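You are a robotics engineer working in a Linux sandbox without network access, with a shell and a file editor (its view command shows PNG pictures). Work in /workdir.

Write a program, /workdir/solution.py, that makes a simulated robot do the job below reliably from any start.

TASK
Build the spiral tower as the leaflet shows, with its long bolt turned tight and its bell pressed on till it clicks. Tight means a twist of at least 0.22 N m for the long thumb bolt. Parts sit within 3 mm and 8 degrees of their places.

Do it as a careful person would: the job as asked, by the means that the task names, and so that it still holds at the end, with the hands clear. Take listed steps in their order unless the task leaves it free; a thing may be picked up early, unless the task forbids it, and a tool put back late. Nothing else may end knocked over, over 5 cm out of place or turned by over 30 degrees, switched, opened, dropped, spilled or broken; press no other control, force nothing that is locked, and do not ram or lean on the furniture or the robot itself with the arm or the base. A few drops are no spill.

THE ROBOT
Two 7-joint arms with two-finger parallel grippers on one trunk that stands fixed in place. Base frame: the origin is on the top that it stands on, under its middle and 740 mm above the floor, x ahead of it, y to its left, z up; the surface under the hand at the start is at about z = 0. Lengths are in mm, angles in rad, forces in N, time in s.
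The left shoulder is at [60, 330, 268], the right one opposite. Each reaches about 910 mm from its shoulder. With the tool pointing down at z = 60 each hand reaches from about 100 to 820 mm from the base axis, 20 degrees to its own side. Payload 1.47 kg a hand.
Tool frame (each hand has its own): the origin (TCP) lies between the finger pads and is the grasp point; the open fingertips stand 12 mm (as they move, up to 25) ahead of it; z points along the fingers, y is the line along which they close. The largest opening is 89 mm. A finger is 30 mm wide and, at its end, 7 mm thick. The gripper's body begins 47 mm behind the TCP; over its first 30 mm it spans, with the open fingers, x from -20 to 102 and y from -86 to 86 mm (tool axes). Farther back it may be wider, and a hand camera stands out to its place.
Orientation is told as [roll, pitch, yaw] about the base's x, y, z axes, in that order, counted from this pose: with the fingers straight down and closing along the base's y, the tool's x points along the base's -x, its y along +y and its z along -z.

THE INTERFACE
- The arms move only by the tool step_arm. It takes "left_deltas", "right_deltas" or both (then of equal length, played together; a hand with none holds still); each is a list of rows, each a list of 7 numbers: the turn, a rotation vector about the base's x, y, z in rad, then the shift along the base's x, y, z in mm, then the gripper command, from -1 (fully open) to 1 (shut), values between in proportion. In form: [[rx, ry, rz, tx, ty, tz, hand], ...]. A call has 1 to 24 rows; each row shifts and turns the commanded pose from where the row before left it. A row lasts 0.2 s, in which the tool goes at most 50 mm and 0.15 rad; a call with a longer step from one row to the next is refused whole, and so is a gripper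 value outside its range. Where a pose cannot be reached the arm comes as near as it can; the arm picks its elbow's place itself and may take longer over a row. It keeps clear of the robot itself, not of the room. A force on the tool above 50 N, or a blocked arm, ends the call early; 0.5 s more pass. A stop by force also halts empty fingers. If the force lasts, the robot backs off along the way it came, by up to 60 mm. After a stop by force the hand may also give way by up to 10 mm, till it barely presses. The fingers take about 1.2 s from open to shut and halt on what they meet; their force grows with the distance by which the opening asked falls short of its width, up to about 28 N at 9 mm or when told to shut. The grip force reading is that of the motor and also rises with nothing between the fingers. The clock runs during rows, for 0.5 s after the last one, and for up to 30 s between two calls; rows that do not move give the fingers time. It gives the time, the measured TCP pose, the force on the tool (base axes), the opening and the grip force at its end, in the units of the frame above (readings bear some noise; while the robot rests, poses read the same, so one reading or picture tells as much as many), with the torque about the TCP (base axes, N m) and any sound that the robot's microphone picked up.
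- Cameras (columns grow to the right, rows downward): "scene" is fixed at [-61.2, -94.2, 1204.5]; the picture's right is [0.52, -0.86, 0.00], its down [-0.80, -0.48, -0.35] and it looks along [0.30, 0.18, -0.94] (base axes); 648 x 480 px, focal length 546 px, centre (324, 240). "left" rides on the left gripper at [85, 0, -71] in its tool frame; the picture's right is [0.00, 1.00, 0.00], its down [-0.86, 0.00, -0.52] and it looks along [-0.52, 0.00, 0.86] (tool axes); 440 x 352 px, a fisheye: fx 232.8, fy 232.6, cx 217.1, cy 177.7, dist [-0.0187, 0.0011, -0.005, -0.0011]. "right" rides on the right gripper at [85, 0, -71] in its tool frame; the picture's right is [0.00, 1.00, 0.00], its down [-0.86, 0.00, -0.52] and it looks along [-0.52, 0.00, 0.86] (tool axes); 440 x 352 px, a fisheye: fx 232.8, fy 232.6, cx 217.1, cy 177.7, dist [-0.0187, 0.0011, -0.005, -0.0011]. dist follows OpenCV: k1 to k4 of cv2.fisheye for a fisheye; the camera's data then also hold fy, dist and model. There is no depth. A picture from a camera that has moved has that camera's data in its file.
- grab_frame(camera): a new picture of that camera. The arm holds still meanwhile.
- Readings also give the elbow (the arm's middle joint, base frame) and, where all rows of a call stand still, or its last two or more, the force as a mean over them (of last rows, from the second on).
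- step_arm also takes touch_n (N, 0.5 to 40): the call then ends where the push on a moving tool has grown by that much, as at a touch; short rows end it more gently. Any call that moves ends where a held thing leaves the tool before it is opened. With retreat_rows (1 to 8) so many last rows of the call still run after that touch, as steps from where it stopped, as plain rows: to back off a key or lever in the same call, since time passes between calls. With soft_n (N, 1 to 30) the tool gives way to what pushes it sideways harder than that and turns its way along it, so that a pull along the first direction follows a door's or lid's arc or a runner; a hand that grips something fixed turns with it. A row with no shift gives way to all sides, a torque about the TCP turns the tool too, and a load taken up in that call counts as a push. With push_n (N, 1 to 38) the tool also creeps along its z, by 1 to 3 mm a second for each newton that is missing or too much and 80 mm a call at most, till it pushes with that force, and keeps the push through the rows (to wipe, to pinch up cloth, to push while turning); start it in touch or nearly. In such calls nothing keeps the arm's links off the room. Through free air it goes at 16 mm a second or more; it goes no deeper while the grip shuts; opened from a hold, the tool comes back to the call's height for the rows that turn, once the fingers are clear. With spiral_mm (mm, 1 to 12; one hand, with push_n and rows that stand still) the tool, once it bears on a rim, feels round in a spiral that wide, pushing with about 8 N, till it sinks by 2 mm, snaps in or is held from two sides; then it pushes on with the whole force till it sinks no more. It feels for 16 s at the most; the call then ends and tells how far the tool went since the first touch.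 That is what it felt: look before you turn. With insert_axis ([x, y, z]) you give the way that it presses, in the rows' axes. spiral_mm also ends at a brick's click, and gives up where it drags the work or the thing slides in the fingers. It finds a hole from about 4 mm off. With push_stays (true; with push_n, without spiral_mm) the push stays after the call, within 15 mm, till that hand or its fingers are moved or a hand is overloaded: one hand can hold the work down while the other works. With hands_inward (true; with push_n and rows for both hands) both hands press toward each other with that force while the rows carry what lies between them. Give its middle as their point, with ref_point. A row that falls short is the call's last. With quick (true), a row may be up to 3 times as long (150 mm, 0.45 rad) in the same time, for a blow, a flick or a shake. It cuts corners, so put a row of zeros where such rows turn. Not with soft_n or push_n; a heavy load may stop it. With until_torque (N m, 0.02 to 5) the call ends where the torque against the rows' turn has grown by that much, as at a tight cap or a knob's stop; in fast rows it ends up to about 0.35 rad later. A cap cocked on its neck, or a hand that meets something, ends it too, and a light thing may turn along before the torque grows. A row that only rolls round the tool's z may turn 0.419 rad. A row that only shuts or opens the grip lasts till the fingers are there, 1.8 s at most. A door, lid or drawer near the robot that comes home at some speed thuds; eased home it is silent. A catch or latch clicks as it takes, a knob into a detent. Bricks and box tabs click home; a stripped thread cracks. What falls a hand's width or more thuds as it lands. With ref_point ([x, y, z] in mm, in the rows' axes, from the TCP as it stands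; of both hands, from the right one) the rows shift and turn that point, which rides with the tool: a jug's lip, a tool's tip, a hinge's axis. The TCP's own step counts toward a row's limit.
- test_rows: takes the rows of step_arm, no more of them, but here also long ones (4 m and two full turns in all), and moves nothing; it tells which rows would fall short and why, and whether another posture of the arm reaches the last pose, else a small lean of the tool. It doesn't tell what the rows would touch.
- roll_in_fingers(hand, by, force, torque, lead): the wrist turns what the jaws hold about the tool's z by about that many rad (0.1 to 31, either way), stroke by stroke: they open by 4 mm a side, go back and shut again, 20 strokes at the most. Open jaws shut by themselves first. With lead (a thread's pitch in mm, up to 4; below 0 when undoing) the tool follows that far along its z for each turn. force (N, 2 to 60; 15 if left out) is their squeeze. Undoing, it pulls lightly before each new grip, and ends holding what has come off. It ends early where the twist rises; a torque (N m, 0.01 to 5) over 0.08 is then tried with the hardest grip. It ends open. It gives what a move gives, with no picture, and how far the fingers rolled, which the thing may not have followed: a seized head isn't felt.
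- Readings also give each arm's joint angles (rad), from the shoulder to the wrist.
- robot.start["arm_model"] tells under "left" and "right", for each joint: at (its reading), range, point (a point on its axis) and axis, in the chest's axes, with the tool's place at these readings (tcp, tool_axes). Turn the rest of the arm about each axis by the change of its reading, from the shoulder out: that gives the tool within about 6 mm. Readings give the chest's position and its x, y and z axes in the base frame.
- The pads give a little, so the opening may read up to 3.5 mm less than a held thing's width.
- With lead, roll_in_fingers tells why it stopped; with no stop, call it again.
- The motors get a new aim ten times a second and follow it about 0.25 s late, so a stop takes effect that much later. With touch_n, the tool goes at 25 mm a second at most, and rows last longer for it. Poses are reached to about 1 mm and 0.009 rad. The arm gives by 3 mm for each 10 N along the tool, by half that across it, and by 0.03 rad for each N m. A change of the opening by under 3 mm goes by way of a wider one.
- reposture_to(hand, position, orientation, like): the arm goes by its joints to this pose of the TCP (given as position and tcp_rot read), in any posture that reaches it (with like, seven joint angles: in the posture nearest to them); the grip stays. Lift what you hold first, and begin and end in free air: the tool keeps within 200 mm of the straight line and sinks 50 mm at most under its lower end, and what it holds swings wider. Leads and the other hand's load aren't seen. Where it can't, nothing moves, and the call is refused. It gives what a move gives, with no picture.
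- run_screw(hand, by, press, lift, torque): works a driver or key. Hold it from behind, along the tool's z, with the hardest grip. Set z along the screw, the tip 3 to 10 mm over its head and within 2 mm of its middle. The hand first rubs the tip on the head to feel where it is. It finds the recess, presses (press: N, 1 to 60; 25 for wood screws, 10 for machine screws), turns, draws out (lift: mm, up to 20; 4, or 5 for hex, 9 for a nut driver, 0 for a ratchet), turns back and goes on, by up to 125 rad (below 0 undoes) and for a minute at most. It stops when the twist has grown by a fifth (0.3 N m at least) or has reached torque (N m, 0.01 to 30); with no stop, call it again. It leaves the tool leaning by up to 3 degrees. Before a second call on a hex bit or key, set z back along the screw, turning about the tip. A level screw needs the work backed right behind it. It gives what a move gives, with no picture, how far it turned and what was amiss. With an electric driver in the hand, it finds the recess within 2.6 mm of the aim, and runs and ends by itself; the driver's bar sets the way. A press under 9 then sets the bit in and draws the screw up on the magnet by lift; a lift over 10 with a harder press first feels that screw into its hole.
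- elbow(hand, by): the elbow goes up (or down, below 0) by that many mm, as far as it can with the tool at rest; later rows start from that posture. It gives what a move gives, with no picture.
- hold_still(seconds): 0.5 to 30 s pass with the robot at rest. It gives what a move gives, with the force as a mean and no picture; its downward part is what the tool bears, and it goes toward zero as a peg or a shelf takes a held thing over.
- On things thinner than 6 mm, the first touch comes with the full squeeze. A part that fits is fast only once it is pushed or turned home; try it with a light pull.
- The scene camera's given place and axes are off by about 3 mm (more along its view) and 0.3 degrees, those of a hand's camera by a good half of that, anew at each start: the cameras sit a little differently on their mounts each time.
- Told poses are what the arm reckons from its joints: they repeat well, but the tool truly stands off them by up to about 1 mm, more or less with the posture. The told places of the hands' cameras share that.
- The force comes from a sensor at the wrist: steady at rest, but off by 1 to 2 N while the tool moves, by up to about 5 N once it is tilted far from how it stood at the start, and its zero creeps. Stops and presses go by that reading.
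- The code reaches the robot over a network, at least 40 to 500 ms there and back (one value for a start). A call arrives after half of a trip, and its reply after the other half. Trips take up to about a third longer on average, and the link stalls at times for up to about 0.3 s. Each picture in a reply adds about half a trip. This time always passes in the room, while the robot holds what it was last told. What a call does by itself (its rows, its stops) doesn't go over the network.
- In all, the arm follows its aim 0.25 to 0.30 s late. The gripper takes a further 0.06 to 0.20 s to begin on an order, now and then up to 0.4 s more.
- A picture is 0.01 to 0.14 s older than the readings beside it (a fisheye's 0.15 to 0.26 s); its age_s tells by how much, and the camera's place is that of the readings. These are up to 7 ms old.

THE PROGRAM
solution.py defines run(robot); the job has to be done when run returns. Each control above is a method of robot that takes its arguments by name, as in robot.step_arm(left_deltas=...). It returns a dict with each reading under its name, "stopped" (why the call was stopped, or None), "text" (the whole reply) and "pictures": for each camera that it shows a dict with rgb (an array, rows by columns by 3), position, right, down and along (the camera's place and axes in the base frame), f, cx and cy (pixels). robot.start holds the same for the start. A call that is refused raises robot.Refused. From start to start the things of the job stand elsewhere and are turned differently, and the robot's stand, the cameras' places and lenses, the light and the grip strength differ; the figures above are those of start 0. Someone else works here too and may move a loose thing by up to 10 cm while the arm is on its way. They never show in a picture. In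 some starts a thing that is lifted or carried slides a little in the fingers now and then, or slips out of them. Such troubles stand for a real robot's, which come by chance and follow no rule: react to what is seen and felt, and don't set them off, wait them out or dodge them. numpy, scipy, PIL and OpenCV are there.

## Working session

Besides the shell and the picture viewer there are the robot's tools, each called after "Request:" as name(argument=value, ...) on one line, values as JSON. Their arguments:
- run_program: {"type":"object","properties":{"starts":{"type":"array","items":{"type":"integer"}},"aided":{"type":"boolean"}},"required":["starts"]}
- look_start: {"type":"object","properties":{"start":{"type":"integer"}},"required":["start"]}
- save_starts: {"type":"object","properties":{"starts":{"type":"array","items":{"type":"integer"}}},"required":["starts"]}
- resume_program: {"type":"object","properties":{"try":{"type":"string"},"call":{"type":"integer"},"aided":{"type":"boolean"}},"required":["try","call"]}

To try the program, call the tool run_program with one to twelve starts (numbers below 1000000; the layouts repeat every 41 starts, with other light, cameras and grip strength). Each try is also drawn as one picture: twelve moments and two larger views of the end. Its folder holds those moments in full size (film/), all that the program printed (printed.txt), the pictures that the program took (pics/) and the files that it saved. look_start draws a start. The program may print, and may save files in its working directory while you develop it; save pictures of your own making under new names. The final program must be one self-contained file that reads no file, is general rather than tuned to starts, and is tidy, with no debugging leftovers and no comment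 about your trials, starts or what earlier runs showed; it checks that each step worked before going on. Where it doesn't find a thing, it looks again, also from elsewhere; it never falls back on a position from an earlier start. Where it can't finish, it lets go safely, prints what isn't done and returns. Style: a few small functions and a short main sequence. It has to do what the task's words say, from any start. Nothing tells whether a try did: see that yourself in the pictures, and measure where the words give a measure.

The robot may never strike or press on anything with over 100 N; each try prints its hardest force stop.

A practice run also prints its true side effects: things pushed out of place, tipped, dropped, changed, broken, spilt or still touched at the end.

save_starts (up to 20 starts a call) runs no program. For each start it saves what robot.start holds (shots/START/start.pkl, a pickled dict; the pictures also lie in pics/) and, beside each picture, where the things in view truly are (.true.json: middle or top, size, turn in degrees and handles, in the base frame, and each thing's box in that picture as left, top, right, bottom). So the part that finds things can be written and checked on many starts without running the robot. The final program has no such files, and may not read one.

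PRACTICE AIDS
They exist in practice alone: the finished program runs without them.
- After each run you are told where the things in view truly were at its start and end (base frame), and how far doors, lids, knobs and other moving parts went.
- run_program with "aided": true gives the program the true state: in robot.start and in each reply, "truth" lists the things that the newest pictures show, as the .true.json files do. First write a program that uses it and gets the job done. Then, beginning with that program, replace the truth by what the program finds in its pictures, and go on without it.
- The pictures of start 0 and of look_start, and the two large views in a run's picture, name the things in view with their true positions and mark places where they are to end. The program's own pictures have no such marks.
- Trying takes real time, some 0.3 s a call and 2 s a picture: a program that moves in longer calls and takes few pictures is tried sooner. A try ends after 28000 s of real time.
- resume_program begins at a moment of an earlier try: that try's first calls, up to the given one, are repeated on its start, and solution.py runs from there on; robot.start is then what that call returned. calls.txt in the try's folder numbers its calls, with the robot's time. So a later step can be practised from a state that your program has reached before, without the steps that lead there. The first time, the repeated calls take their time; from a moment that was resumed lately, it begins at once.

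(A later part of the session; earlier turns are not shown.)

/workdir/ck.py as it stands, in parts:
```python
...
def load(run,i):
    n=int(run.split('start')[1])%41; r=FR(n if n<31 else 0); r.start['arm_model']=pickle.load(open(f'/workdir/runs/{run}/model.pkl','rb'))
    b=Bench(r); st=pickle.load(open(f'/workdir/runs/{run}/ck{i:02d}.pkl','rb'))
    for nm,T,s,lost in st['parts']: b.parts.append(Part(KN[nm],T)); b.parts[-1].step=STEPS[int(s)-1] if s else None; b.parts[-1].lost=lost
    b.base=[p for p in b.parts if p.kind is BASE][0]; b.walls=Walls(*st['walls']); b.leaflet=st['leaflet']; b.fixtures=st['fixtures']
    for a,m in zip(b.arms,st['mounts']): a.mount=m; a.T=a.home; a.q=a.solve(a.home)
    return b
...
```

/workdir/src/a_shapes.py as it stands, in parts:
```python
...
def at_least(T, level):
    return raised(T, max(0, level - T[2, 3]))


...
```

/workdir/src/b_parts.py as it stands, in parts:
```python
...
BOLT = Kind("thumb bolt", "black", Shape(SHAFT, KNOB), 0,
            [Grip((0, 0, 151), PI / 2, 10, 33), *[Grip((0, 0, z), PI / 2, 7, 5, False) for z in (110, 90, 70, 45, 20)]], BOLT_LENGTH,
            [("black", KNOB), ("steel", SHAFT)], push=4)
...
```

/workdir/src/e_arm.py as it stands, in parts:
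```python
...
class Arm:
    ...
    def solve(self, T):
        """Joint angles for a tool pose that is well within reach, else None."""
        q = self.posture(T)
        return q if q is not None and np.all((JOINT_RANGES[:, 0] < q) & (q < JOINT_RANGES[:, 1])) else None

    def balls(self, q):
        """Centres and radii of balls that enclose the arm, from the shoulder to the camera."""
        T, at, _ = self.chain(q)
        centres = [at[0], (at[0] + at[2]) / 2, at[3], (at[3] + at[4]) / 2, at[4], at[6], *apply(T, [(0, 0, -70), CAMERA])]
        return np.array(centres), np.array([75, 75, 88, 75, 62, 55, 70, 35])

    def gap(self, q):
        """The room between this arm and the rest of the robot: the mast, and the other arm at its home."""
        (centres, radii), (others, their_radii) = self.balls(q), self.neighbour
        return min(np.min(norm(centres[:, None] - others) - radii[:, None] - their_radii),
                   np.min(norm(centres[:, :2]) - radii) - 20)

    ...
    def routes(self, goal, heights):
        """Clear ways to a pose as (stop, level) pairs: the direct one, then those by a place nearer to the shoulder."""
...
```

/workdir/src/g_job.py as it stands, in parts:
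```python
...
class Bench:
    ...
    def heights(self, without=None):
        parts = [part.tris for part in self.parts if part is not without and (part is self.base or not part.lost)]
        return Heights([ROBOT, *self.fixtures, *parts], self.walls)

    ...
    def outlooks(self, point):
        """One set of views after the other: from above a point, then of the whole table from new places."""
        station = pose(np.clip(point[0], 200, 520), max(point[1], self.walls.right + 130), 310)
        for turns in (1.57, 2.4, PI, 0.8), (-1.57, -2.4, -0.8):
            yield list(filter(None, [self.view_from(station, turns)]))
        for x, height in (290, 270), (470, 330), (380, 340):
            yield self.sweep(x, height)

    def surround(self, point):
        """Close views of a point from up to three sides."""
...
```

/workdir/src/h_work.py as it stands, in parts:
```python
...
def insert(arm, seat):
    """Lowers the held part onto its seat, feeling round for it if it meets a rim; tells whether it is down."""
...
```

```bash
cd /workdir; cat src/c_vision.py src/d_find.py
```

```text
# ---------------------------------------------------------------- pictures

SHAKE = np.random.default_rng(0)


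def fill(canvas, polygons, values):
    for polygon, value in zip(np.round(np.asarray(polygons)[..., ::-1] * 8).astype(np.int32), values):
        cv2.fillConvexPoly(canvas, polygon, value, cv2.LINE_8, 3)
    return canvas


def square(size):
    return np.ones((int(size) // 2 * 2 + 1,) * 2, np.uint8)


class View:
    """A picture from a hand's fisheye camera; hidden holds triangles that block its sight."""

    def __init__(self, picture, arm, hidden=()):
        self.lens, self.arm, self.hidden = picture, arm, list(hidden)
        self.told = np.eye(4)
        axes = np.column_stack([picture[k] for k in ("right", "down", "along")])
        self.told[:3, :3] = Rotation.from_matrix(axes).as_matrix()
        self.told[:3, 3] = picture["position"]
        self.frame = self.told @ arm.mount
        self.rgb = cv2.GaussianBlur(picture["rgb"].astype(np.float32), (0, 0), 0.6)
        self.tone = 40 * np.log(self.rgb + 40)
        gy, gx = np.gradient(self.tone, axis=(0, 1))
        xx, xy, yy = (cv2.GaussianBlur((a * b).sum(2), (0, 0), 0.7) for a, b in ((gx, gx), (gx, gy), (gy, gy)))
        self.grain = np.dstack([xx - yy, 2 * xy]) / (xx + yy + 4)[..., None]

    @property
    def eye(self):
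        return self.frame[:3, 3]

    def project(self, points):
        p = (points - self.eye) @ self.frame[:3, :3]
        r = np.maximum(norm(p[..., :2]), 1e-9)
        angle = np.minimum(np.arctan2(r, p[..., 2]), 1.3)
        bent = angle * np.polyval([*self.lens["dist"][::-1], 1], angle ** 2)
        scale = (bent / r)[..., None] * (self.lens["f"], self.lens["fy"])
        return p[..., :2] * scale + (self.lens["cx"], self.lens["cy"])

    def shows(self, pixels):
        off = pixels - (self.lens["cx"], self.lens["cy"])
        return (norm(off) < 222) & np.all((pixels > 3) & (pixels < np.array(self.rgb.shape[1::-1]) - 4), -1)

    def covered(self, points, tris):
        """Which of the points lie behind one of the triangles."""
        tris = tris - self.eye
        tris = tris[np.linalg.det(tris) < -1e-3]
        rays = (points - self.eye) * (1 - 0.6 / norm(points - self.eye))[:, None]
        a, b, c = np.linalg.inv(tris).transpose(2, 0, 1).astype(np.float32) @ rays.T.astype(np.float32)
        return ((a > 0) & (b > 0) & (c > 0) & (a + b + c > 1)).any(0)

    def edges(self, shape, T):
        """Indices of the shape's edge points that can be seen when it stands at T."""
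        rays = shape.points - apply(inv(T), self.eye)
        left, right = np.sum(rays * shape.left, 1) < 0, np.sum(rays * shape.right, 1) < 0
        index = np.flatnonzero((left ^ right) | (left & shape.sharp))
        index = index[self.shows(self.project(apply(T, shape.points[index])))]
        for tris in [*self.hidden, apply(T, shape.tris)]:
            index = index[~self.covered(apply(T, shape.points[index]), tris)]
        return index

    def across(self, shape, T, index):
        """Pixels of edge points, and the picture's unit vectors across those edges."""
        pixels = self.project(apply(T, shape.points[index]))
        along = self.project(apply(T, shape.points[index] + 0.5 * shape.tangents[index])) - pixels
        return pixels, along[:, ::-1] * (1, -1) / np.maximum(norm(along), 1e-6)[:, None]

    def agreement(self, pixels, normals):
        """Mean over edge points of how clearly the picture shows a line of their direction (up to 1)."""
        grain = cv2.remap(self.grain, pixels.astype(np.float32), None, cv2.INTER_LINEAR)
        nx, ny = normals.T
        return np.sum(grain[..., 0] * (nx * nx - ny * ny) + grain[..., 1] * 2 * nx * ny, -1) / (len(nx) + 10)

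    def gaps(self, pixels, normals, reach):
        """How far across each edge the picture's own line lies, and the weight that it deserves."""
        steps = np.arange(-reach - 1, reach + 1.01, 0.5)
        spots = pixels[:, None] + steps[:, None] * normals[:, None]
        along = (normals[:, ::-1] * (1, -1))[:, None]
        tone = sum(cv2.remap(self.tone, (spots + k * along).astype(np.float32), None, cv2.INTER_CUBIC)
                   for k in (-1, 0, 1)) / 3
        slope = norm(tone[:, 2:] - tone[:, :-2])
        before, peak, after = slope[:, :-2], slope[:, 1:-1], slope[:, 2:]
        clear = peak ** 2 / (peak ** 2 + 4.0) * ((peak >= before) & (peak > after))
        gap = steps[2:-2] + 0.25 * (before - after) / np.minimum(before - 2 * peak + after, -1e-6)
        best = np.arange(len(pixels)), np.argmax(clear * np.exp(-2 * (steps[2:-2] / reach) ** 2), 1)
        gap = np.clip(gap[best], -reach, reach)
        return gap, clear[best] / (1 + (gap / (0.35 * reach)) ** 2) ** 2

    def equations(self, shape, T, reach):
        """For each visible edge point: its place, pixels moved per mm of shift, gap and weight."""
        index = self.edges(shape, T)
        if not len(index):
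            return np.zeros((0, 3)), np.zeros((0, 3)), np.zeros(0), np.zeros(0)
        points = apply(T, shape.points[index])
        pixels, normals = self.across(shape, T, index)
        slope = np.stack([np.sum((self.project(points + 0.1 * e) - pixels) * normals, 1) / 0.1
                          for e in np.eye(3)], 1)
        return (points, slope, *self.gaps(pixels, normals, reach))


def match(view, shape, T):
    """How well the picture shows the shape at T, from about 0 to 1."""
    index = view.edges(shape, T)
    if not len(index):
        return 0.0
    pixels, normals = view.across(shape, T, index)
    return view.agreement(pixels[None], normals)[0]


def shading(view, shape, T):
    """The share of the light and shade within the shape's outline that the slopes of its faces explain."""
    tris, normals = apply(T, shape.tris), shape.normals @ T[:3, :3].T
    order = np.argsort(-norm(tris.mean(1) - view.eye))
    order = order[np.linalg.det(tris[order] - view.eye) < 0]
    hidden = np.any([view.covered(tris[order].mean(1), other) for other in view.hidden], 0)
    canvas = np.zeros(view.rgb.shape[:2], np.float32)
    face = fill(canvas, view.project(tris[order])[..., ::-1], ((order + 1) * ~hidden).tolist()).astype(int)
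    inside = cv2.erode(np.uint8(face > 0), square(3)) > 0
    if inside.sum() < 60:
        return 0.0
    slopes = np.c_[normals, normals[:, 2] ** 2][face - 1].astype(np.float32) * (face > 0)[..., None]
    X, tone = np.c_[cv2.GaussianBlur(slopes, (0, 0), 0.9)[inside], np.ones(inside.sum())], view.tone[inside].mean(1)
    return 1 - np.var(tone - X @ np.linalg.lstsq(X, tone, rcond=None)[0]) / (np.var(tone) + 0.1)


def shuffle(view, shape, T, span, turn, frame=None):
    """The best pose on a grid of shifts in a frame's xy plane and of turns about its z; by default a level frame."""
    frame = pose(*T[:3, 3]) if frame is None else frame
    shifts = np.array(list(itertools.product(np.linspace(-span, span, 15), repeat=2))) @ frame[:3, :2].T
    size = norm(apply(inv(frame) @ T, shape.corners)[:, :2]).max()
    steps, best = int(np.ceil(turn * max(size, 25) / 2.5)), (-1, T)
    for angle in np.linspace(-turn, turn, 2 * steps + 1):
        turned = frame @ pose(yaw=angle) @ inv(frame) @ T
        index = view.edges(shape, turned)
        if len(index):
            pixels = view.project(apply(turned, shape.points[index]) + shifts[:, None])
            scores = view.agreement(pixels, view.across(shape, turned, index)[1])
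            best = max(best, (scores.max(), pose(*shifts[scores.argmax()]) @ turned), key=lambda option: option[0])
    return best[1]


def refine(views, shape, T, doubt, reaches=(4, 3, 3, 2, 2, 2)):
    """The pose at which the shape's edges lie on the pictures' lines; doubt tells how far off T may be."""
    expected, stiffness = T, np.diag(1 / np.square(doubt))
    for reach in reaches:
        H, b = stiffness.copy(), stiffness @ twist_between(T, expected)
        for view in views:
            points, slope, gap, weight = view.equations(shape, T, reach)
            J = np.c_[slope, np.cross(points - T[:3, 3], slope)]
            H += J.T @ (J * weight[:, None])
            b += J.T @ (weight * gap)
        T = nudged(T, np.linalg.solve(H, b))
    return T


def evidence(views, shape, T):
    """How strongly the pictures' lines and shades bear out a pose; more so if much of the shape is in sight."""
    return sum((match(view, shape, T) + shading(view, shape, T) - 0.35) * len(view.edges(shape, T)) ** 0.4
               for view in views)


def best_fit(views, shape, poses, possible, rival):
    """The better of a rival (evidence, pose) and the fit found from these poses by refining and shaking them."""
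    best, idle = (-1e9, poses[0]), 0
    spread = np.repeat([3.5, min(0.15, 7 / norm(shape.corners - shape.centre).max())], 3)
    while idle < (4 if best[0] > 0.6 * rival[0] else 1):
        fits = [refine(views, shape, T, 3 * spread, (8, 6, 5, 4, 3, 2, 2)) for T in poses]
        scored = [(evidence(views, shape, T), T) for T in fits if possible(T)]
        before, best = best[0], max([best] + scored, key=lambda fit: fit[0])
        idle = 0 if best[0] > before + 0.02 * abs(before) + 0.1 else idle + 1
        poses = [nudged(best[1] @ pose(*shape.centre), SHAKE.normal(size=6) * spread * scale) @ pose(*-shape.centre)
                 for scale in (0.6, 1, 1, 2) * 3]
    return max(rival, best, key=lambda fit: fit[0])


def calibrate(views, shape, T):
    """How a camera really sits on its hand, and where the shape lies, from views all round it."""
    doubt = np.array([30, 30, 0.5, 1e-3, 1e-3, 0.3, 3, 3, 3, 0.007, 0.007, 0.007])
    total = np.zeros(12)
    for reach in (10, 8, 8, 6, 6, 4, 3, 3, 2, 2):
        H, b = np.diag(1 / doubt ** 2), -total / doubt ** 2
        for view in views:
            view.frame = view.told @ nudged(np.eye(4), total[6:])
            points, slope, gap, weight = view.equations(shape, T, reach)
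            axes = view.frame[:3, :3]
            J = np.c_[slope, np.cross(points - T[:3, 3], slope),
                      -slope @ axes, -np.cross(points - view.eye, slope) @ axes]
            H += J.T @ (J * weight[:, None])
            b += J.T @ (weight * gap)
        step = np.linalg.solve(H, b)
        T, total = nudged(T, step[:6]), total + step
    return nudged(np.eye(4), total[6:]), T


# ---------------------------------------------------------------- finding things from above

CELL, MAP_LEVEL = 2.0, 8.0
MAP_CORNER, MAP_SIZE = np.array([-200.0, -1100.0]), np.array([1200, 2100])
PLACES = np.dstack([*np.indices((MAP_SIZE / CELL).astype(int)), np.ones((MAP_SIZE / CELL).astype(int))])
PLACES = PLACES * (CELL, CELL, MAP_LEVEL) + (*MAP_CORNER, 0)


def median(light, size):
    return cv2.medianBlur((light * 45).astype(np.uint8), size) / 45


def ramp_up(value, low, high):
    return np.clip((value - low) / (high - low), 0, 1)


def overlap(sure, outline):
    """Shared area of a colour and an outline over their joint area, counted near the outline."""
    shared = np.sum(sure * outline)
    return shared / (outline.sum() + np.sum(sure * cv2.dilate(outline, square(9))) - shared)


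class Plan:
    """A view laid flat on the table, with how surely each cell shows each colour."""

    def __init__(self, view):
        self.view = view
        coarse, size = PLACES[1::3, 1::3], PLACES.shape[1::-1]
        pixels, steep = view.project(coarse), (view.eye[2] - MAP_LEVEL) / norm(coarse - view.eye)
        seen = view.shows(pixels) & (steep > 0.45)
        for tris in view.hidden:
            seen[seen] = ~view.covered(coarse[seen], tris)
        pixels, self.steep, seen = (cv2.resize(layer.astype(np.float32), size) for layer in (pixels, steep, seen))
        self.seen = cv2.erode(seen, square(3)) > 0.99
        r, g, b = np.log(cv2.remap(view.rgb, pixels, None, cv2.INTER_LINEAR) + 8).transpose(2, 0, 1)
        self.warmth, self.light = r - b, (r + g + b) / 3
        self.colours = {name: np.float16(sure * self.seen) for name, sure in self.sort(r - b, g - (r + b) / 2).items()}

    def sort(self, warm, green):
        grey = ramp_up(warm, -0.4, -0.2) * ramp_up(warm, 0.45, 0.3) * ramp_up(green, 0.3, 0.15)
        table = self.seen & (grey > 0.9)
        table = table if table.sum() > 500 else self.seen
        tint = warm - np.quantile(warm[table], 0.3)
        table = table & (tint < 0.06)
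        ground = median(np.where(table, self.light, np.median(self.light[table])), 71)
        around, near = median(self.light, 27), median(self.light, 9)
        gold = ramp_up(green - 0.13 * warm, 0.02, 0.06) * ramp_up(warm, 0.1, 0.3) * ramp_up(green - warm, 0.1, -0.1)
        orange = np.maximum(ramp_up(warm, 0.75, 0.95), ramp_up(warm, 0.25, 0.5) * ramp_up(green, 0.03, -0.02))
        return {"green": ramp_up(green, 0.4, 0.7) * ramp_up(green - warm, 0, 0.2),
                "blue": ramp_up(warm, -0.3, -0.45) * ramp_up(green, 0.3, 0.15),
                "brass": cv2.dilate(gold, square(3)) * 0.7 + 0.3 * gold,
                "orange": orange * (1 - gold),
                "wood": ramp_up(warm, 0.25, 0.4) * ramp_up(warm, 1.1, 0.95) * ramp_up(green, 0.25, 0.18),
                "white": grey * ramp_up(self.light - ground + 2 * np.clip(tint, -0.05, 0.12), 0.1, 0.35),
                "black": ramp_up(around - self.light, 0.4, 0.75) * ramp_up(abs(warm), 0.65, 0.4) * (green < 0.3),
                "steel": ramp_up(abs(self.light - near), 0.05, 0.25) * ramp_up(warm, -0.55, -0.35) * (warm < 0.3)}

    def cast(self, points):
        """The cells at which these points appear."""
        eye = self.view.eye
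        flat = eye[:2] + (points[..., :2] - eye[:2]) * (eye[2] - MAP_LEVEL) / (eye[2] - points[..., 2:])
        return (flat - MAP_CORNER) / CELL

    def outline(self, tris, corner, size):
        """The share of each cell of a window that the triangles cover."""
        tris = tris[np.linalg.det(tris - self.view.eye) < 0]
        fine = fill(np.zeros(np.multiply(size, 3), np.uint8), (self.cast(tris) - corner) * 3 + 1, itertools.repeat(1))
        return cv2.resize(fine.astype(np.float32), tuple(size[::-1]), interpolation=cv2.INTER_AREA)

    def without(self, parts, only=None):
        """A copy in which these parts, or only their pieces of one colour, have no colour."""
        taken = np.zeros(self.seen.shape, np.uint8)
        for part in parts:
            for colour, tris in part.kind.coats:
                if only in (None, colour):
                    fill(taken, self.cast(apply(part.T, tris)), itertools.repeat(1))
        free, rest = cv2.dilate(taken, square(5)) == 0, copy.copy(self)
        rest.colours = {name: sure * free for name, sure in self.colours.items()}
        return rest

    def blobs(self, colour, least):
        """Middle and half size of each patch of a colour that has at least so many cells."""
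        mask = cv2.morphologyEx((self.colours[colour] > 0.5).astype(np.uint8), cv2.MORPH_CLOSE, square(3))
        stats = cv2.connectedComponentsWithStats(mask)[2][1:]
        return [(np.array([top + h // 2, left + w // 2]), max(w, h) // 2)
                for left, top, w, h, area in stats if area > max(least, 17)]

    def best_pose(self, kind, rest, middle, half):
        """The pose near a patch at which a part explains most of its colour, and how well (0 to 1)."""
        eye, anchor = self.view.eye, apply(rest, kind.coats[0][1].reshape(-1, 3))
        anchor = (anchor.min(0) + anchor.max(0)) / 2
        spot = eye[:2] + (middle * CELL + MAP_CORNER - eye[:2]) * (eye[2] - anchor[2]) / (eye[2] - MAP_LEVEL)
        centred = pose(-anchor[0], -anchor[1]) @ rest
        size = norm(apply(centred, kind.shape.corners)[:, :2]).max()
        span = 2 * PI if abs(rest[2, 2]) < 0.99 else 2 * PI / (kind.turns or np.inf)
        best, slack = (-np.inf, 0.0, rest), half // 2 + 4
        for yaw in np.linspace(0, span, int(span * size / 6) + 1, endpoint=False):
            T = pose(*spot, 0, yaw) @ centred
            cells = self.cast(apply(T, kind.shape.corners))
            corner = np.floor(cells.min(0)).astype(int) - 4
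            extent = np.ceil(cells.max(0)).astype(int) + 5 - corner
            if np.any(corner < slack) or np.any(corner + extent + slack > self.seen.shape):
                continue
            window = tuple(slice(c - slack, c + e + slack) for c, e in zip(corner, extent))
            layers = [(self.colours[colour][window], self.outline(apply(T, tris), corner, extent))
                      for colour, tris in kind.coats]
            gain = sum(cv2.matchTemplate((sure - 0.4 * self.seen[window]).astype(np.float32), outline, cv2.TM_CCORR)
                       for sure, outline in layers)
            if gain.max() > best[0]:
                i, j = np.unravel_index(gain.argmax(), gain.shape)
                share = np.prod([overlap(sure[i:i + extent[0], j:j + extent[1]], outline) for sure, outline in layers])
                best = gain.max(), share ** (1 / len(layers)), pose((i - slack) * CELL, (j - slack) * CELL) @ T
        return best[1:]

    def sightings(self, kind, heights, fallen):
        """(overlap, part) for each place at which a part of this kind could lie; a fallen one in any way, on anything."""
        least = 0.1 * np.prod(np.sort(np.ptp(kind.coats[0][1].reshape(-1, 3), axis=0))[1:]) / CELL ** 2
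        found, plan = [], self
        for _ in range(2):
            for middle, half in plan.blobs(kind.colour, least):
                point = PLACES[tuple(middle)]
                levels, top = [heights.floor(point) * (kind not in (BASE, TRAY))], heights.met(self.view.eye, point)
                levels += [top] * bool(fallen and 40 < top < 200)
                for rest, level in itertools.product(resting_poses(kind)[:None if fallen else 1], levels):
                    share, T = plan.best_pose(kind, raised(rest, level), middle, half)
                    if share > 0.3:
                        found.append((share, Part(kind, T)))
            plan = self.without([part for _, part in found])
        return found


def border(plans, axis, start, end):
    """The clearest long straight line on the bare table between two places on a base axis, or None."""
    steps = []
    for plan in plans:
        busy = ~plan.seen | (sum(plan.colours[c] for c in ("blue", "green", "orange")) > 0.3)
        bare = (cv2.dilate(busy.astype(np.uint8), square(11)) == 0) & (PLACES[..., 0] > 150)
        bare &= (PLACES[..., 0] < 650) if axis else (abs(PLACES[..., 1]) < 800)
        shade = np.stack([plan.light, 3 * plan.warmth])
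        step = np.roll(shade, 2, axis + 1) - np.roll(shade, -2, axis + 1)
        middle = np.ma.median(np.ma.array(step, mask=np.stack([~bare] * 2)), 2 - axis)
        steps.append(abs(middle.filled(0)).sum(0) * (bare.sum(1 - axis) > 60))
    places = np.arange(len(steps[0])) * CELL + MAP_CORNER[axis]
    score = np.max(steps, 0) * ((places - start) * (places - end) < 0)
    lines = places[score > max(0.15, 0.5 * score.max())]
    return min(lines, key=lambda line: abs(line - start), default=None)


def find_leaflet(plans):
    """Where the lower edge of the leaflet stands: the broad pale patch at the far side of the table."""
    paper = sum(p.colours["white"] * p.steep for p in plans) / (sum(p.seen * p.steep for p in plans) + 1e-6)
    half = int(LEAFLET_WIDTH / 2 / CELL)
    pattern = np.full((30, 2 * half + 40), -1, np.float32)
    pattern[15:, 20:-20] = 1
    score = cv2.filter2D(paper.astype(np.float32), -1, pattern)
    score *= (abs(PLACES[..., 0] - 520) < 110) & (abs(PLACES[..., 1]) < 400)
    return pose(*PLACES[np.unravel_index(score.argmax(), score.shape)][:2])


@functools.lru_cache(None)
def resting_poses(kind):
    """The ways in which a part can lie on a level surface, the usual one first."""
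    middle, faces = kind.shape.centre, ConvexHull(kind.shape.corners).equations
    heights = -faces[:, :3] @ middle - faces[:, 3]
    downs = [] if kind is BOLT else [-UP]
    for down, height in sorted(zip(faces[:, :3], heights), key=lambda face: face[1]):
        stable = np.all(faces[:, :3] @ (middle + height * down) + faces[:, 3] < 0.01)
        if kind.turns != 1:
            down = np.array([-norm(down[:2]), 0, down[2]])
        if stable and all(down @ other < 0.85 for other in downs):
            downs.append(down)
    return [grounded(kind, pose(pitch=-np.arccos(np.clip(-z, -1, 1))) @ pose(yaw=PI - np.arctan2(y, x - 1e-9)))
            for x, y, z in downs]


def grounded(kind, T, level=0.0):
    """The pose, raised or lowered until the part's lowest point is at this level."""
    return raised(T, level - apply(T, kind.shape.corners)[:, 2].min())


def unspun(kind, T):
    """The same pose told more plainly: a round part on its side has its x up, and the collar is never upside down."""
    T = T @ pose(z=8, roll=PI) if kind is COLLAR and T[2, 2] < 0 else T
    return T @ pose(yaw=np.arctan2(T[2, 1], T[2, 0])) if not kind.turns and abs(T[2, 2]) < 0.9 else T


def lies_as_usual(kind, T):
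    return resting_poses(kind)[0][2, :3] @ T[2, :3] > 0.98


class Part:
    """A thing on the bench and what is known of it."""

    def __init__(self, kind, T, lost=False):
        self.kind, self.T, self.lost = kind, T, lost
        self.step = None                 # the step of the leaflet that it fills
        self.tried = []                  # the moves by which it has been reached for
        self.held = self.origin = None   # its pose in the hand, and where it was picked up
        self.width = self.clarity = 0.0  # the hand's opening, and how well it matched its picture then

    @property
    def tris(self):
        return apply(self.T, self.kind.shape.tris)

    @property
    def middle(self):
        return apply(self.T, self.kind.shape.corners.min(0) / 2 + self.kind.shape.corners.max(0) / 2)

    def turned_round(self):
        return pose(*self.middle, PI) @ pose(*-self.middle) @ self.T

    def turned_over(self):
        middle = apply(inv(self.T), self.middle)
        return self.T @ pose(*middle, roll=PI) @ pose(*-middle)

    def overlaps(self, other):
        a, b = (cv2.convexHull(p.tris.reshape(-1, 3)[:, :2].astype(np.float32)) for p in (self, other))
        return cv2.intersectConvexConvex(a, b)[0] > 0.6 * min(cv2.contourArea(a), cv2.contourArea(b))


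def polish(view, kind, T, span=5):
    """A rough pose, shifted and turned on the level until it fits the picture's lines."""
    turn = 0.02 if kind in (BASE, BOLT, TRAY) else 0.12 * bool(kind.turns or T[2, 2] < 0.9)
    return refine([view], kind.shape, shuffle(view, kind.shape, T, span, turn), [3, 3, 0.05, 1e-3, 1e-3, 0.1])


def spot(plans, kinds, known, heights, fallen=False):
    """Parts of the wanted kinds (one entry each) that the plans show apart from the known ones, the surest first."""
    found, wanted = [], list(kinds)
    for colour in dict.fromkeys(kind.colour for kind in wanted):
        options = []
        for plan in (plan.without(known + found, colour if fallen else None) for plan in plans):
            for kind in dict.fromkeys(kind for kind in wanted if kind.colour == colour):
                for share, part in plan.sightings(kind, heights, fallen):
                    if heights.walls.enclose(part.middle):
                        part.T = polish(plan.view, kind, part.T)
                        options.append((share * match(plan.view, kind.shape, part.T), part))
        note(colour, [(p.kind.name[:7], *map(int, p.middle), int(q*100)) for q, p in sorted(options, key=lambda o: -o[0])[:6] if q > .08])  # DEV
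        for quality, part in sorted(options, key=lambda option: -option[0]):
            taken = any(other.kind.colour == colour and part.overlaps(other) for other in found)
            if quality > (0.06 if fallen else 0.13) and part.kind in wanted and not taken:
                wanted.remove(part.kind)
                found.append(part)
    return found
```

```bash
cd /workdir; cat harness.py inject.py tr sub.py; cat ck.py | head -60; cat tmp/u7.py
```

```text
# ================= development harness
import pickle, time, traceback, os
np.set_printoptions(precision=2, suppress=True, linewidth=200)
_S = dict(cap=1e9, log=None, kept=[], t=0, n=0, t0=0)
def note(*a, keep=None):
    if keep:
        v = keep[0]; _S['kept'].append((v.lens, v.frame, [h.astype('f') for h in v.hidden], *keep[1:])); a = (*a, '#%d' % (len(_S['kept']) - 1))
    print('%d %.0f/%.0f' % (_S['n'], _S['t'], time.time() - _S['t0']), *[round(float(x), 2) if isinstance(x, (float, np.floating)) else x for x in a], file=_S['log'], flush=True)
class _Robot:
    def __init__(s, r): s.r = r; s.start = r.start; s.Refused = r.Refused
    def __getattr__(s, name):
        def call(**k):
            try: r = getattr(s.r, name)(**k)
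            except s.Refused as e: note('REFUSED', name, e); raise
            _S['n'] += 1
            if 'time_s' in r:
                dt = r['time_s'] - _S['t']; _S['t'] = r['time_s']
                if _S['t'] > _S['cap']: _S['cap'] = 1e9; raise RuntimeError('step took too long')
                extra = [l for l in r['text'].split('\n') if l and not l.startswith(('left_', 'right_', 'time_s', 'chest', 'stops so')) and 'joints allow' not in l]
                extra = [e for e in extra if 'changed by as much as was asked' not in e]
                if extra and extra != _S.get('extra'): note('  >', name, [e[:170 if name != 'roll_in_fingers' else 600] for e in extra])
                _S['extra'] = extra
                if name == 'reposture_to':
                    e = np.array(r[k['hand'] + '_joint angles']) - k['like']
                    if abs(e).max() > .4 or VERBOSE: note('  swing', k['hand'], np.round(k['position']), 'dt', round(dt, 1), 'dq', e)
            return r
        return call
_KINDS = {k.name: k for k in KINDS}
def _save(b, i):
    st = dict(parts=[(p.kind.name, p.T, [s is p.step for s in STEPS].index(True) + 1 if p.step else 0, p.lost) for p in b.parts], walls=tuple(b.walls), leaflet=b.leaflet, fixtures=b.fixtures,
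              mounts=[a.mount for a in b.arms], n=_S['n'], step=i)
    pickle.dump(st, open('ck%02d.pkl' % i, 'wb')); note('=== step', i, _NAMES[min(i, 17)])
def _load(b, f):
    st = pickle.load(open(f, 'rb')); b.parts = []
    for n, T, s, lost in st['parts']: b.parts.append(Part(_KINDS[n], T)); b.parts[-1].step = STEPS[s - 1] if s else None; b.parts[-1].lost = lost
    b.base = [p for p in b.parts if p.kind is BASE][0]; b.walls = Walls(*st['walls']); b.leaflet = st['leaflet']; b.fixtures = st['fixtures']
    for a, m in zip(b.arms, st['mounts']): a.mount = m; a.command = float(np.clip(1 - 2 * a.width / 89, -1, 1))
    _S['n'] = st['n']; return st['step']
_TODO = [t for s in STEPS for t in [(fit, s)] + [(tighten,)] * (s[0] is BOLT)]
_NAMES = [t[1].kind.name if len(t) > 1 else 'tighten' for t in _TODO] + ['end']
def _orbit(b, i):
    ps = [p for p in b.parts if not p.step and (p.lost or p.tried)]
    for p in ps[:1]:
        for dx, dy, t in ((0, 0, 1.57), (-110, 0, 3.14), (0, 110, 1.57), (0, -110, -1.57), (90, 0, 0.8)):
            v = b.view_from(pose(np.clip(p.middle[0], 230, 480) + dx, p.middle[1] + dy, 290), (t, 2.4, -2.4, 1.57, -1.57))
            if v: note('orbit', keep=(v, p.kind.name, p.T))
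def run(robot):
    _S['log'] = open('log.txt', 'w'); _S['t0'] = time.time()
    if RESUME: robot.start.setdefault('arm_model', pickle.load(open(os.path.dirname(RESUME) + '/model.pkl', 'rb')))
    pickle.dump(robot.start['arm_model'], open('model.pkl', 'wb'))
    b = Bench(_Robot(robot)); i = first = 0
    try:
        if RESUME: i = first = _load(b, RESUME)
        else: attempt(b, Bench.survey)
        for i in range(first, min(LAST, len(_TODO))):
            _S['cap'] = (_S['t'] or robot.start['time_s']) + 750; _save(b, i); attempt(b, *_TODO[i])
        _S['cap'] = 1e9
        _save(b, max(first, min(LAST, len(_TODO))))
        EXTRA(b)
        withdraw(b)
    except Exception as e:
        note(traceback.format_exc()); print('FAILED step', i, repr(e)[:200])
        try: _save(b, 99); _orbit(b, i)
        except Exception: note(traceback.format_exc())
    pickle.dump(_S['kept'], open('kept.pkl', 'wb'))
if 'EXTRA' not in globals():
    def EXTRA(b): pass

# ---- fault injection: drop parts on the way
_pick, _dropped, _rng = pick, set(), []
def pick(bench, move, part):
    _pick(bench, move, part)
    if not _rng: _rng.append(np.random.default_rng(int(abs(bench.base.T[0, 3] * 1000)) % 99991))
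    rng, arm = _rng[0], move.arm
    if part in _dropped or rng.random() > (.15 if part.kind.shape is GREEN.shape else .4): _dropped.add(part); return
    _dropped.add(part); heights = bench.heights(without=part); goal = move.goal @ move.hold
    for _ in range(60):
        f, a, tilt = rng.uniform(0, 1) ** 2, rng.uniform(0, 2 * PI), rng.uniform(0, 1)
        T = nudged(arm.T, np.r_[f * (goal - arm.T)[:2, 3], rng.uniform(50, 90 + 100 * f), tilt * np.cos(a), tilt * np.sin(a), 0])
        if arm.reaches(T, heights) and heights.passes(apply(T, arm.outline())) and arm.level(arm.T, T, heights, 0) is not None:
            bench.go(arm, T); arm.grip(arm.width + 14); arm.wait(2); arm.grip(0)
            raise Trouble('INJECTED %s at %s tilt %.1f' % (part.kind.name, T[:3, 3].round(), tilt))
#!/bin/bash
# tr RUN : troubles per start
for d in runs/$1*; do echo "-- ${d#runs/}"; awk '/=== step/{s=$5} /TROUBLE|REFUSED|refound|heard|left the tool|spiral/{ split($2,t,"/"); m=substr($0,index($0,$3),80); if(m!=last) print "  s" s, $1, t[1] "s", m; last=m}' $d/log.txt | grep -v -e '> .*left the tool' -e 'heard: snap' | sed 's/TROUBLE //' | head -${N:-12}; done
def sub(f,*pairs):
    f='/workdir/'+f; s=open(f).read()
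    for a,b in pairs:
        assert a in s,(f,a); s=s.replace(a,b)
    open(f,'w').write(s)
def between(f,a,b,new):
    f='/workdir/'+f; s=open(f).read(); i=s.index(a); j=s.index(b,i) if b else len(s); open(f,'w').write(s[:i]+new+s[j:])
"""offline: bench from a checkpoint"""
from dev import *
import dev
KN={k.name:k for k in KINDS}
class FR:
    class Refused(Exception): pass
    def __init__(s,n): s.start=pickle.load(open(f'/workdir/shots/{n}/start.pkl','rb'))
def load(run,i):
    n=int(run.split('start')[1])%41; r=FR(n if n<31 else 0); r.start['arm_model']=pickle.load(open(f'/workdir/runs/{run}/model.pkl','rb'))
    b=Bench(r); st=pickle.load(open(f'/workdir/runs/{run}/ck{i:02d}.pkl','rb'))
    for nm,T,s,lost in st['parts']: b.parts.append(Part(KN[nm],T)); b.parts[-1].step=STEPS[int(s)-1] if s else None; b.parts[-1].lost=lost
    b.base=[p for p in b.parts if p.kind is BASE][0]; b.walls=Walls(*st['walls']); b.leaflet=st['leaflet']; b.fixtures=st['fixtures']
    for a,m in zip(b.arms,st['mounts']): a.mount=m; a.T=a.home; a.q=a.solve(a.home)
    return b
def show(b,c,half=150,f='tmp/h.png',extra=()):
    h=b.heights(); i,j=(np.array(c[:2])-MAP_CORNER).astype(int)
    im=h.near[i-half:i+half,j-half:j+half][::-1,::-1]; im=cv2.applyColorMap(np.clip(np.sqrt(im/200)*255,0,255).astype(np.uint8),cv2.COLORMAP_TURBO)
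    s=600/(2*half); im=cv2.resize(im,(600,600),interpolation=cv2.INTER_NEAREST)
    for p in extra: cv2.circle(im,(int(300-(p[1]-c[1])*s),int(300-(p[0]-c[0])*s)),1,(255,255,255),-1)
    cv2.imwrite('/workdir/'+f,im)
import sys; sys.path.insert(0,'/workdir')
from ck import *
import kv
K=kv.kept('024_start23'); b=load('024_start23',12); p=[p for p in b.parts if p.kind is BOLT][0]; a=b.arms[1]
CAMF=kv.CAMF
def tool(i): return kv.view_of(K[i]).told@inv(CAMF)
A,B=tool(67),tool(68); p.T=K[67][4]; p.held=inv(A)@p.T; a.load=p; a.width=34; a.T=A; a.q=a.solve(A); h=b.heights(without=p)
print(A[:3,3],B[:3,3],a.q,a.solve(B),b.fixtures[0].reshape(-1,3).min(0))
for stop,level in next(a.routes(B,h)):
    print(level)
    q0,q1=a.solve(at_least(A,level)),a.solve(at_least(stop,level)); print(q0,q1)
    for q in np.linspace(q0,q1,21):
        T=a.chain(q)[0]; P=apply(T,a.outline()); print(T[:3,3].round(),(T@p.held)[:3,3].round(),round(h.above(P,True)),a.balls(q)[0][3:6].round().tolist())
pickle.dump((A,B),open('/workdir/tmp/AB.pkl','wb'))
```

```bash
cd /workdir; awk '$1>=420 && $1<=450' runs/024_start23/log.txt | cut -c1-260; ls runs/024_start23; sed -n '425,440p' runs/024_start23/calls.txt | cut -c1-400; OMP_NUM_THREADS=1 python tmp/u7.py
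```

```text
421 773/1264 locate thumb bolt [0.63 0.58 0.62 0.57] [ 290.45 -195.45    6.36] [ 0.03  0.17  0.04 -0.   -0.   -0.  ] #66
421 773/1264 plan right 3.48 True 33 [ 11.78  -0.   161.38] [-0.71  0.   -0.71] [403.21  13.8   18.96] 1.0
428 785/1275 down None [0.11 0.21 0.03 0.   0.   0.  ] [-0.7 -0.6  0.2]
429 786/1277 gripped 34.1
431 788/1281 locate thumb bolt [0.69 0.65 0.68 0.64] [ 290.08 -195.31    6.36] [-0.36  0.13  0.   -0.   -0.   -0.01] #67
433 795/1300   > reposture_to ['head pan, tilt: [-0.072, 1.047]', 'heard: thud']
434 796/1303   > step_arm ['head pan, tilt: [-0.072, 1.047]']
435 796/1305 in hand 34.1 0.66 [-1.16 -0.15  0.57  0.01  0.01  0.05] #68
435 796/1305 aim -0.04 129 [ 0.32  0.44 -0.  ] #69
442 816/1337 thread [-0.53 -2.91  7.19 -0.    0.    0.  ] [-2.2 -2.7  0.9]
446 820/1346 base 0.59 72 [ 1.39 -2.16 -0.22]
446 820/1347 after [0.02 0.06 0.06] 0.32 [-0.07 -0.19  4.7   0.02 -0.    0.14] #70
446 820/1347 === step 13 tighten
450 827/1355 base 0.41 380 [-0.7   1.1   0.12]
calls.txt
ck00.pkl
ck01.pkl
ck02.pkl
ck03.pkl
ck04.pkl
ck05.pkl
ck06.pkl
ck07.pkl
ck08.pkl
ck09.pkl
ck10.pkl
ck11.pkl
ck12.pkl
ck13.pkl
ck14.pkl
ck15.pkl
ck99.pkl
film
film.png
kept.pkl
log.txt
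model.pkl
pics
printed.txt
solution.py
425 780.0 s step_arm
426 781.1 s step_arm
427 782.3 s step_arm
428 785.0 s step_arm
429 786.5 s step_arm
430 787.7 s step_arm
431 788.2 s grab_frame
432 791.4 s step_arm
433 795.2 s reposture_to
434 796.3 s step_arm
435 796.8 s grab_frame
436 798.5 s step_arm
437 799.7 s step_arm
438 800.8 s step_arm
439 802.0 s step_arm
440 805.4 s step_arm
[ 425.36 -280.89   33.52] [401.43  25.75 346.08] [-0.05  0.47  0.    2.06  0.33  1.26 -2.84] [ 1.08  0.54  0.    1.07 -0.57  2.1  -0.87] [ 524.   -186.     -2.48]
213.51951654332697
[-0.08  0.17  0.    1.91  0.31  1.69 -2.72] [ 1.08  0.54  0.    1.07 -0.57  2.1  -0.87]
[ 425. -281.  213.] [ 290. -195.  186.] 180 [[330.0, -350.0, 498.0], [498.0, -363.0, 447.0], [507.0, -332.0, 329.0]]
[ 428. -270.  217.] [ 291. -189.  186.] 180 [[337.0, -335.0, 500.0], [506.0, -338.0, 454.0], [513.0, -310.0, 334.0]]
[ 431. -259.  220.] [ 293. -182.  184.] 178 [[343.0, -318.0, 502.0], [513.0, -312.0, 459.0], [518.0, -288.0, 339.0]]
[ 434. -248.  224.] [ 295. -176.  182.] 171 [[347.0, -302.0, 504.0], [518.0, -285.0, 465.0], [522.0, -265.0, 344.0]]
[ 437. -237.  228.] [ 297. -169.  180.] 169 [[351.0, -284.0, 505.0], [521.0, -257.0, 471.0], [525.0, -242.0, 349.0]]
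[ 440. -224.  232.] [ 301. -162.  177.] 166 [[353.0, -266.0, 507.0], [522.0, -229.0, 477.0], [527.0, -218.0, 354.0]]
[ 442. -211.  237.] [ 305. -154.  174.] 163 [[355.0, -248.0, 509.0], [522.0, -201.0, 483.0], [527.0, -194.0, 360.0]]
[ 445. -198.  243.] [ 309. -147.  170.] 166 [[354.0, -229.0, 510.0], [519.0, -172.0, 489.0], [526.0, -170.0, 366.0]]
[ 447. -184.  248.] [ 314. -139.  166.] 165 [[353.0, -210.0, 512.0], [515.0, -144.0, 494.0], [523.0, -146.0, 371.0]]
[ 449. -169.  254.] [ 320. -130.  163.] 162 [[350.0, -191.0, 513.0], [508.0, -116.0, 500.0], [519.0, -121.0, 377.0]]
[ 450. -154.  261.] [ 327. -121.  160.] 134 [[346.0, -172.0, 515.0], [499.0, -87.0, 505.0], [514.0, -97.0, 383.0]]
[ 450. -137.  268.] [ 334. -112.  157.] 131 [[340.0, -153.0, 516.0], [489.0, -60.0, 511.0], [507.0, -72.0, 389.0]]
[ 449. -121.  275.] [ 341. -102.  155.] 120 [[333.0, -135.0, 517.0], [476.0, -32.0, 516.0], [499.0, -48.0, 396.0]]
[ 448. -103.  282.] [349. -91. 154.] 118 [[325.0, -116.0, 519.0], [462.0, -6.0, 521.0], [489.0, -24.0, 402.0]]
[445. -85. 291.] [358. -79. 154.] 118 [[316.0, -98.0, 520.0], [446.0, 20.0, 527.0], [478.0, 0.0, 409.0]]
[441. -67. 299.] [366. -66. 155.] 133 [[305.0, -81.0, 521.0], [427.0, 44.0, 532.0], [465.0, 23.0, 416.0]]
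[436. -49. 308.] [375. -52. 157.] 50 [[293.0, -64.0, 522.0], [408.0, 68.0, 537.0], [450.0, 46.0, 423.0]]
[430. -30. 317.] [383. -37. 162.] 42 [[279.0, -48.0, 522.0], [386.0, 90.0, 542.0], [434.0, 68.0, 430.0]]
[422. -11. 326.] [391. -21. 167.] 28 [[265.0, -33.0, 523.0], [363.0, 111.0, 546.0], [416.0, 89.0, 437.0]]
[412.   7. 336.] [398.  -4. 175.] 15 [[249.0, -18.0, 524.0], [339.0, 130.0, 551.0], [397.0, 110.0, 445.0]]
[401.  26. 346.] [404.  13. 184.] 24 [[232.0, -5.0, 524.0], [313.0, 148.0, 556.0], [377.0, 129.0, 452.0]]
```

```bash
cd /workdir; awk '$1>=395 && $1<=470' runs/024_start28/log.txt | cut -c1-300 | head -70; cat runs/024_start28/printed.txt | head -20
```

```text
395 607/1121 locate brass collar [0.77 0.72 0.75 0.71] [ 188.63 -175.71    4.  ] [ 2.46  0.09 -0.    0.   -0.   -0.01] #63
395 607/1123 plan left 2.97 True 26.3 [ 4.83  1.29 25.84] [ 0. -0. -1.] [228.94 102.41 152.16] 1.0
402 617/1131 down None [-0.27  0.03  0.56  0.    0.   -0.  ] [0.8 0.3 0.3]
403 618/1133 gripped 26.6
405 619/1136 locate brass collar [0.71 0.66 0.69 0.64] [ 189.25 -175.75    4.01] [ 0.61 -0.04  0.01  0.   -0.   -0.  ] #64
409 623/1143 in hand 26.6 0.6 [-0.26 -0.11 -0.08 -0.01 -0.01  0.  ] #65
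409 623/1144 base 0.81 458 [-0.01  0.11  0.26]
409 623/1144 aim 0.64 350 [ 0.5  -0.09  0.12] #66
411 626/1149 insert [ 0.49 -0.64 -0.82 -0.   -0.    0.  ] [1.  0.7 2.8]
415 630/1165 base 0.8 459 [0.39 0.18 0.02]
415 630/1166 after [0.38 0.23 0.15] 0.38 [ 0.18 -0.15 -0.21 -0.    0.   -0.  ] #67
415 630/1166 === step 12 thumb bolt
415 630/1166 TROUBLE no grip suits the thumb bolt
415 630/1166 black []
419 636/1174 black [('thumb b', 182, -324, 9, 38)]
421 643/1182   > reposture_to ['the right forearm leant on something, up to 53 N', 'hardest press of base, trunk or arm so far: 53 N', 'stopped (right hand): the arm was blocked (forearm on something outside); the commanded pose is now the measured one']
421 643/1182 TROUBLE stopped (right hand): the arm was blocked (forearm on something outside); the commanded pose is now the measured one
421 643/1182 black []
422 646/1186   > reposture_to ['hardest press of base, trunk or arm so far: 53 N']
425 650/1192 black [('thumb b', 181, -323, 9, 37)]
427 657/1200   > reposture_to ['the right forearm leant on something, up to 43 N', 'hardest press of base, trunk or arm so far: 53 N', 'stopped (right hand): the arm was blocked (forearm on something outside); the commanded pose is now the measured one']
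427 657/1200 TROUBLE stopped (right hand): the arm was blocked (forearm on something outside); the commanded pose is now the measured one
427 657/1200 black []
428 660/1203   > reposture_to ['hardest press of base, trunk or arm so far: 53 N']
431 664/1209 black [('thumb b', 181, -324, 9, 40)]
433 671/1216   > reposture_to ['the right forearm leant on something, up to 48 N', 'hardest press of base, trunk or arm so far: 53 N', 'stopped (right hand): the arm was blocked (forearm on something outside); the commanded pose is now the measured one']
433 671/1216 TROUBLE stopped (right hand): the arm was blocked (forearm on something outside); the commanded pose is now the measured one
433 671/1216 black []
434 674/1219   > reposture_to ['hardest press of base, trunk or arm so far: 53 N']
437 678/1225 black [('thumb b', 181, -323, 9, 35)]
439 686/1231   > reposture_to ['the right forearm leant on something, up to 46 N', 'hardest press of base, trunk or arm so far: 53 N', 'stopped (right hand): the arm was blocked (forearm on something outside); the commanded pose is now the measured one']
439 686/1231 TROUBLE stopped (right hand): the arm was blocked (forearm on something outside); the commanded pose is now the measured one
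439 686/1231 black []
440 689/1234   > reposture_to ['hardest press of base, trunk or arm so far: 53 N']
443 692/1239 black [('thumb b', 181, -324, 9, 35)]
445 699/1248   > reposture_to ['the right forearm leant on something, up to 79 N', 'hardest press of base, trunk or arm so far: 76 N', 'stopped (right hand): the arm was blocked (forearm on something outside); the commanded pose is now the measured one']
445 699/1248 TROUBLE stopped (right hand): the arm was blocked (forearm on something outside); the commanded pose is now the measured one
445 699/1248 black []
446 702/1250   > reposture_to ['hardest press of base, trunk or arm so far: 76 N']
449 706/1257 black [('thumb b', 181, -323, 9, 36)]
451 713/1264   > reposture_to ['the right forearm leant on something, up to 46 N', 'hardest press of base, trunk or arm so far: 76 N', 'stopped (right hand): the arm was blocked; the commanded pose is now the measured one']
451 713/1264 TROUBLE stopped (right hand): the arm was blocked; the commanded pose is now the measured one
451 713/1264 black []
452 716/1267   > reposture_to ['hardest press of base, trunk or arm so far: 76 N']
455 721/1274 black [('thumb b', 181, -324, 9, 37)]
457 728/1282   > reposture_to ['the right forearm leant on something, up to 51 N', 'hardest press of base, trunk or arm so far: 76 N', 'stopped (right hand): the arm was blocked (forearm on something outside); the commanded pose is now the measured one']
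457 728/1282 TROUBLE stopped (right hand): the arm was blocked (forearm on something outside); the commanded pose is now the measured one
457 728/1282 black []
458 731/1285   > reposture_to ['hardest press of base, trunk or arm so far: 76 N']
461 734/1291 black [('thumb b', 181, -324, 9, 36)]
463 742/1299   > reposture_to ['the right forearm leant on something, up to 45 N', 'hardest press of base, trunk or arm so far: 76 N', 'stopped (right hand): the arm was blocked (forearm on something outside); the commanded pose is now the measured one']
463 742/1299 TROUBLE stopped (right hand): the arm was blocked (forearm on something outside); the commanded pose is now the measured one
463 742/1299 black []
464 745/1302   > reposture_to ['hardest press of base, trunk or arm so far: 76 N']
467 748/1308 black [('thumb b', 181, -324, 9, 36)]
469 756/1315   > reposture_to ['the right forearm leant on something, up to 42 N', 'hardest press of base, trunk or arm so far: 76 N', 'stopped (right hand): the arm was blocked (forearm on something outside); the commanded pose is now the measured one']
469 756/1315 TROUBLE stopped (right hand): the arm was blocked (forearm on something outside); the commanded pose is now the measured one
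469 756/1315 Traceback (most recent call last):
469 756/1315 === step 99 end
470 759/1318   > reposture_to ['hardest press of base, trunk or arm so far: 76 N']
FAILED step 12 Trouble('stopped (right hand): the arm was blocked (forearm on something outside); the commanded pose is now the measured one')
```

```bash
cd /workdir; grep -n walls runs/024_start28/log.txt; cat > tmp/u8.py <<'EOF'
import sys; sys.path.insert(0,'/workdir')
from ck import *
import kv
b=load('024_start28',12); p=[p for p in b.parts if p.kind is BOLT][0]
print(b.walls, p.T.round(2), p.middle)
p.lost=True
def go(arm,goal):
    h=b.heights()
    for stop,level in next(arm.routes(goal,h)):
        q0,q1=arm.q,arm.solve(at_least(stop,level))
        print(arm.side,'level',level,'goal',goal[:3,3],goal[:3,2]); print(q0,q1)
        for q in np.linspace(q0,q1,9):
            print(arm.balls(q)[0][2:].round().astype(int).tolist(), round(arm.gap(q)))
        arm.T=stop; arm.q=arm.solve(stop)
b.go=go; b.look=lambda a:1
for a in b.arms: a.grip=lambda o:None
next(b.outlooks(p.middle))
b.surround(p.middle)
EOF
OMP_NUM_THREADS=1 python tmp/u8.py
```

```text
1:26 36/55 walls [-478.  770.  672.] [484. 120.]
Walls(right=np.float64(-478.0), left=np.float64(770.0), front=np.float64(672.0)) [[  -0.03   -0.94    0.35  149.6 ]
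 [   0.08   -0.35   -0.93 -251.38]
 [   1.      0.      0.09    2.36]
 [   0.      0.      0.      1.  ]] [ 177.33 -325.01    9.43]
right level 104.79600467885261 goal [ 201.92 -298.03  104.8 ] [-0.35 -0.13 -0.93]
[-0.   -0.42  0.    1.46  0.    2.1  -0.  ] [ 0.27 -0.68  0.    2.97 -0.03  1.23 -1.93]
[[-12, -330, 557], [116, -330, 677], [244, -330, 797], [320, -330, 700], [320, -330, 620], [405, -330, 621]] 222
[[-22, -333, 554], [123, -328, 653], [269, -323, 752], [340, -321, 651], [336, -322, 571], [418, -299, 568]] 225
[[-31, -336, 551], [128, -326, 626], [286, -315, 701], [352, -311, 598], [345, -313, 518], [417, -268, 512]] 229
[[-40, -340, 548], [128, -323, 598], [296, -306, 647], [357, -302, 540], [346, -304, 461], [403, -241, 453]] 234
[[-48, -345, 545], [124, -321, 568], [297, -298, 590], [353, -292, 481], [338, -296, 402], [376, -220, 393]] 240
[[-57, -350, 541], [117, -321, 537], [290, -292, 532], [341, -285, 420], [322, -289, 342], [338, -206, 335]] 240
[[-64, -355, 537], [105, -321, 505], [274, -287, 474], [320, -280, 359], [298, -286, 283], [291, -201, 279]] 240
[[-72, -361, 533], [89, -323, 475], [250, -285, 417], [290, -278, 300], [266, -286, 225], [236, -206, 227]] 240
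[[-79, -368, 528], [70, -327, 445], [219, -287, 362], [254, -279, 244], [226, -289, 170], [177, -221, 180]] 228
right level 104.79600467885261 goal [ 201.92 -352.    104.8 ] [-0.35  0.13 -0.93]
[ 0.27 -0.68  0.    2.97 -0.03  1.23 -1.93] [-0.22 -0.7   0.    2.98  0.05  1.24  1.97]
[[-79, -368, 528], [70, -327, 445], [219, -287, 362], [254, -279, 244], [226, -289, 170], [177, -221, 180]] 228
[[-82, -359, 528], [70, -328, 445], [221, -297, 362], [256, -291, 244], [227, -298, 170], [219, -214, 165]] 240
[[-84, -351, 528], [70, -329, 445], [223, -306, 362], [258, -302, 244], [229, -307, 170], [264, -232, 152]] 240
[[-85, -342, 528], [69, -329, 445], [224, -316, 362], [259, -314, 244], [229, -316, 170], [297, -272, 143]] 240
[[-86, -333, 527], [69, -330, 445], [224, -327, 362], [259, -325, 244], [230, -325, 170], [309, -325, 139]] 236
[[-86, -324, 527], [69, -330, 445], [223, -337, 362], [259, -337, 244], [229, -334, 170], [297, -378, 143]] 227
[[-86, -315, 527], [68, -331, 445], [222, -346, 362], [258, -348, 244], [229, -343, 170], [264, -419, 152]] 219
[[-85, -306, 527], [68, -331, 444], [221, -356, 362], [256, -360, 244], [227, -352, 170], [219, -437, 165]] 210
[[-84, -297, 526], [67, -332, 444], [219, -366, 362], [254, -371, 244], [226, -361, 170], [177, -430, 180]] 201
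left level 104.79600467885263 goal [ 204.31 -300.43  104.8 ] [-0.13 -0.35 -0.93]
[-0.   -0.42  0.    1.46 -0.    2.1  -0.  ] [1.31 0.54 0.   1.77 0.42 0.55 0.34]
[[-12, 330, 557], [116, 330, 677], [244, 330, 797], [320, 330, 700], [320, 330, 620], [405, 330, 621]] 222
[[23, 336, 563], [167, 312, 662], [311, 289, 760], [388, 270, 666], [390, 266, 586], [474, 254, 590]] 229
[[59, 330, 566], [210, 279, 640], [361, 228, 714], [435, 191, 623], [438, 182, 544], [520, 160, 550]] 228
[[91, 314, 564], [240, 234, 611], [389, 155, 659], [458, 102, 572], [459, 87, 494], [538, 58, 501]] 218
[[116, 287, 557], [254, 181, 578], [393, 76, 598], [454, 9, 514], [453, -10, 437], [530, -46, 446]] 202
[[132, 254, 547], [252, 126, 539], [372, -2, 532], [425, -79, 451], [421, -102, 375], [495, -142, 385]] 178
[[137, 216, 532], [233, 73, 497], [329, -70, 462], [373, -154, 384], [367, -180, 309], [439, -224, 319]] 148
[[130, 177, 513], [198, 27, 452], [267, -122, 390], [304, -212, 315], [295, -239, 240], [365, -286, 250]] 105
[[112, 140, 491], [152, -7, 404], [192, -154, 318], [223, -248, 244], [213, -276, 170], [282, -325, 180]] 44
```

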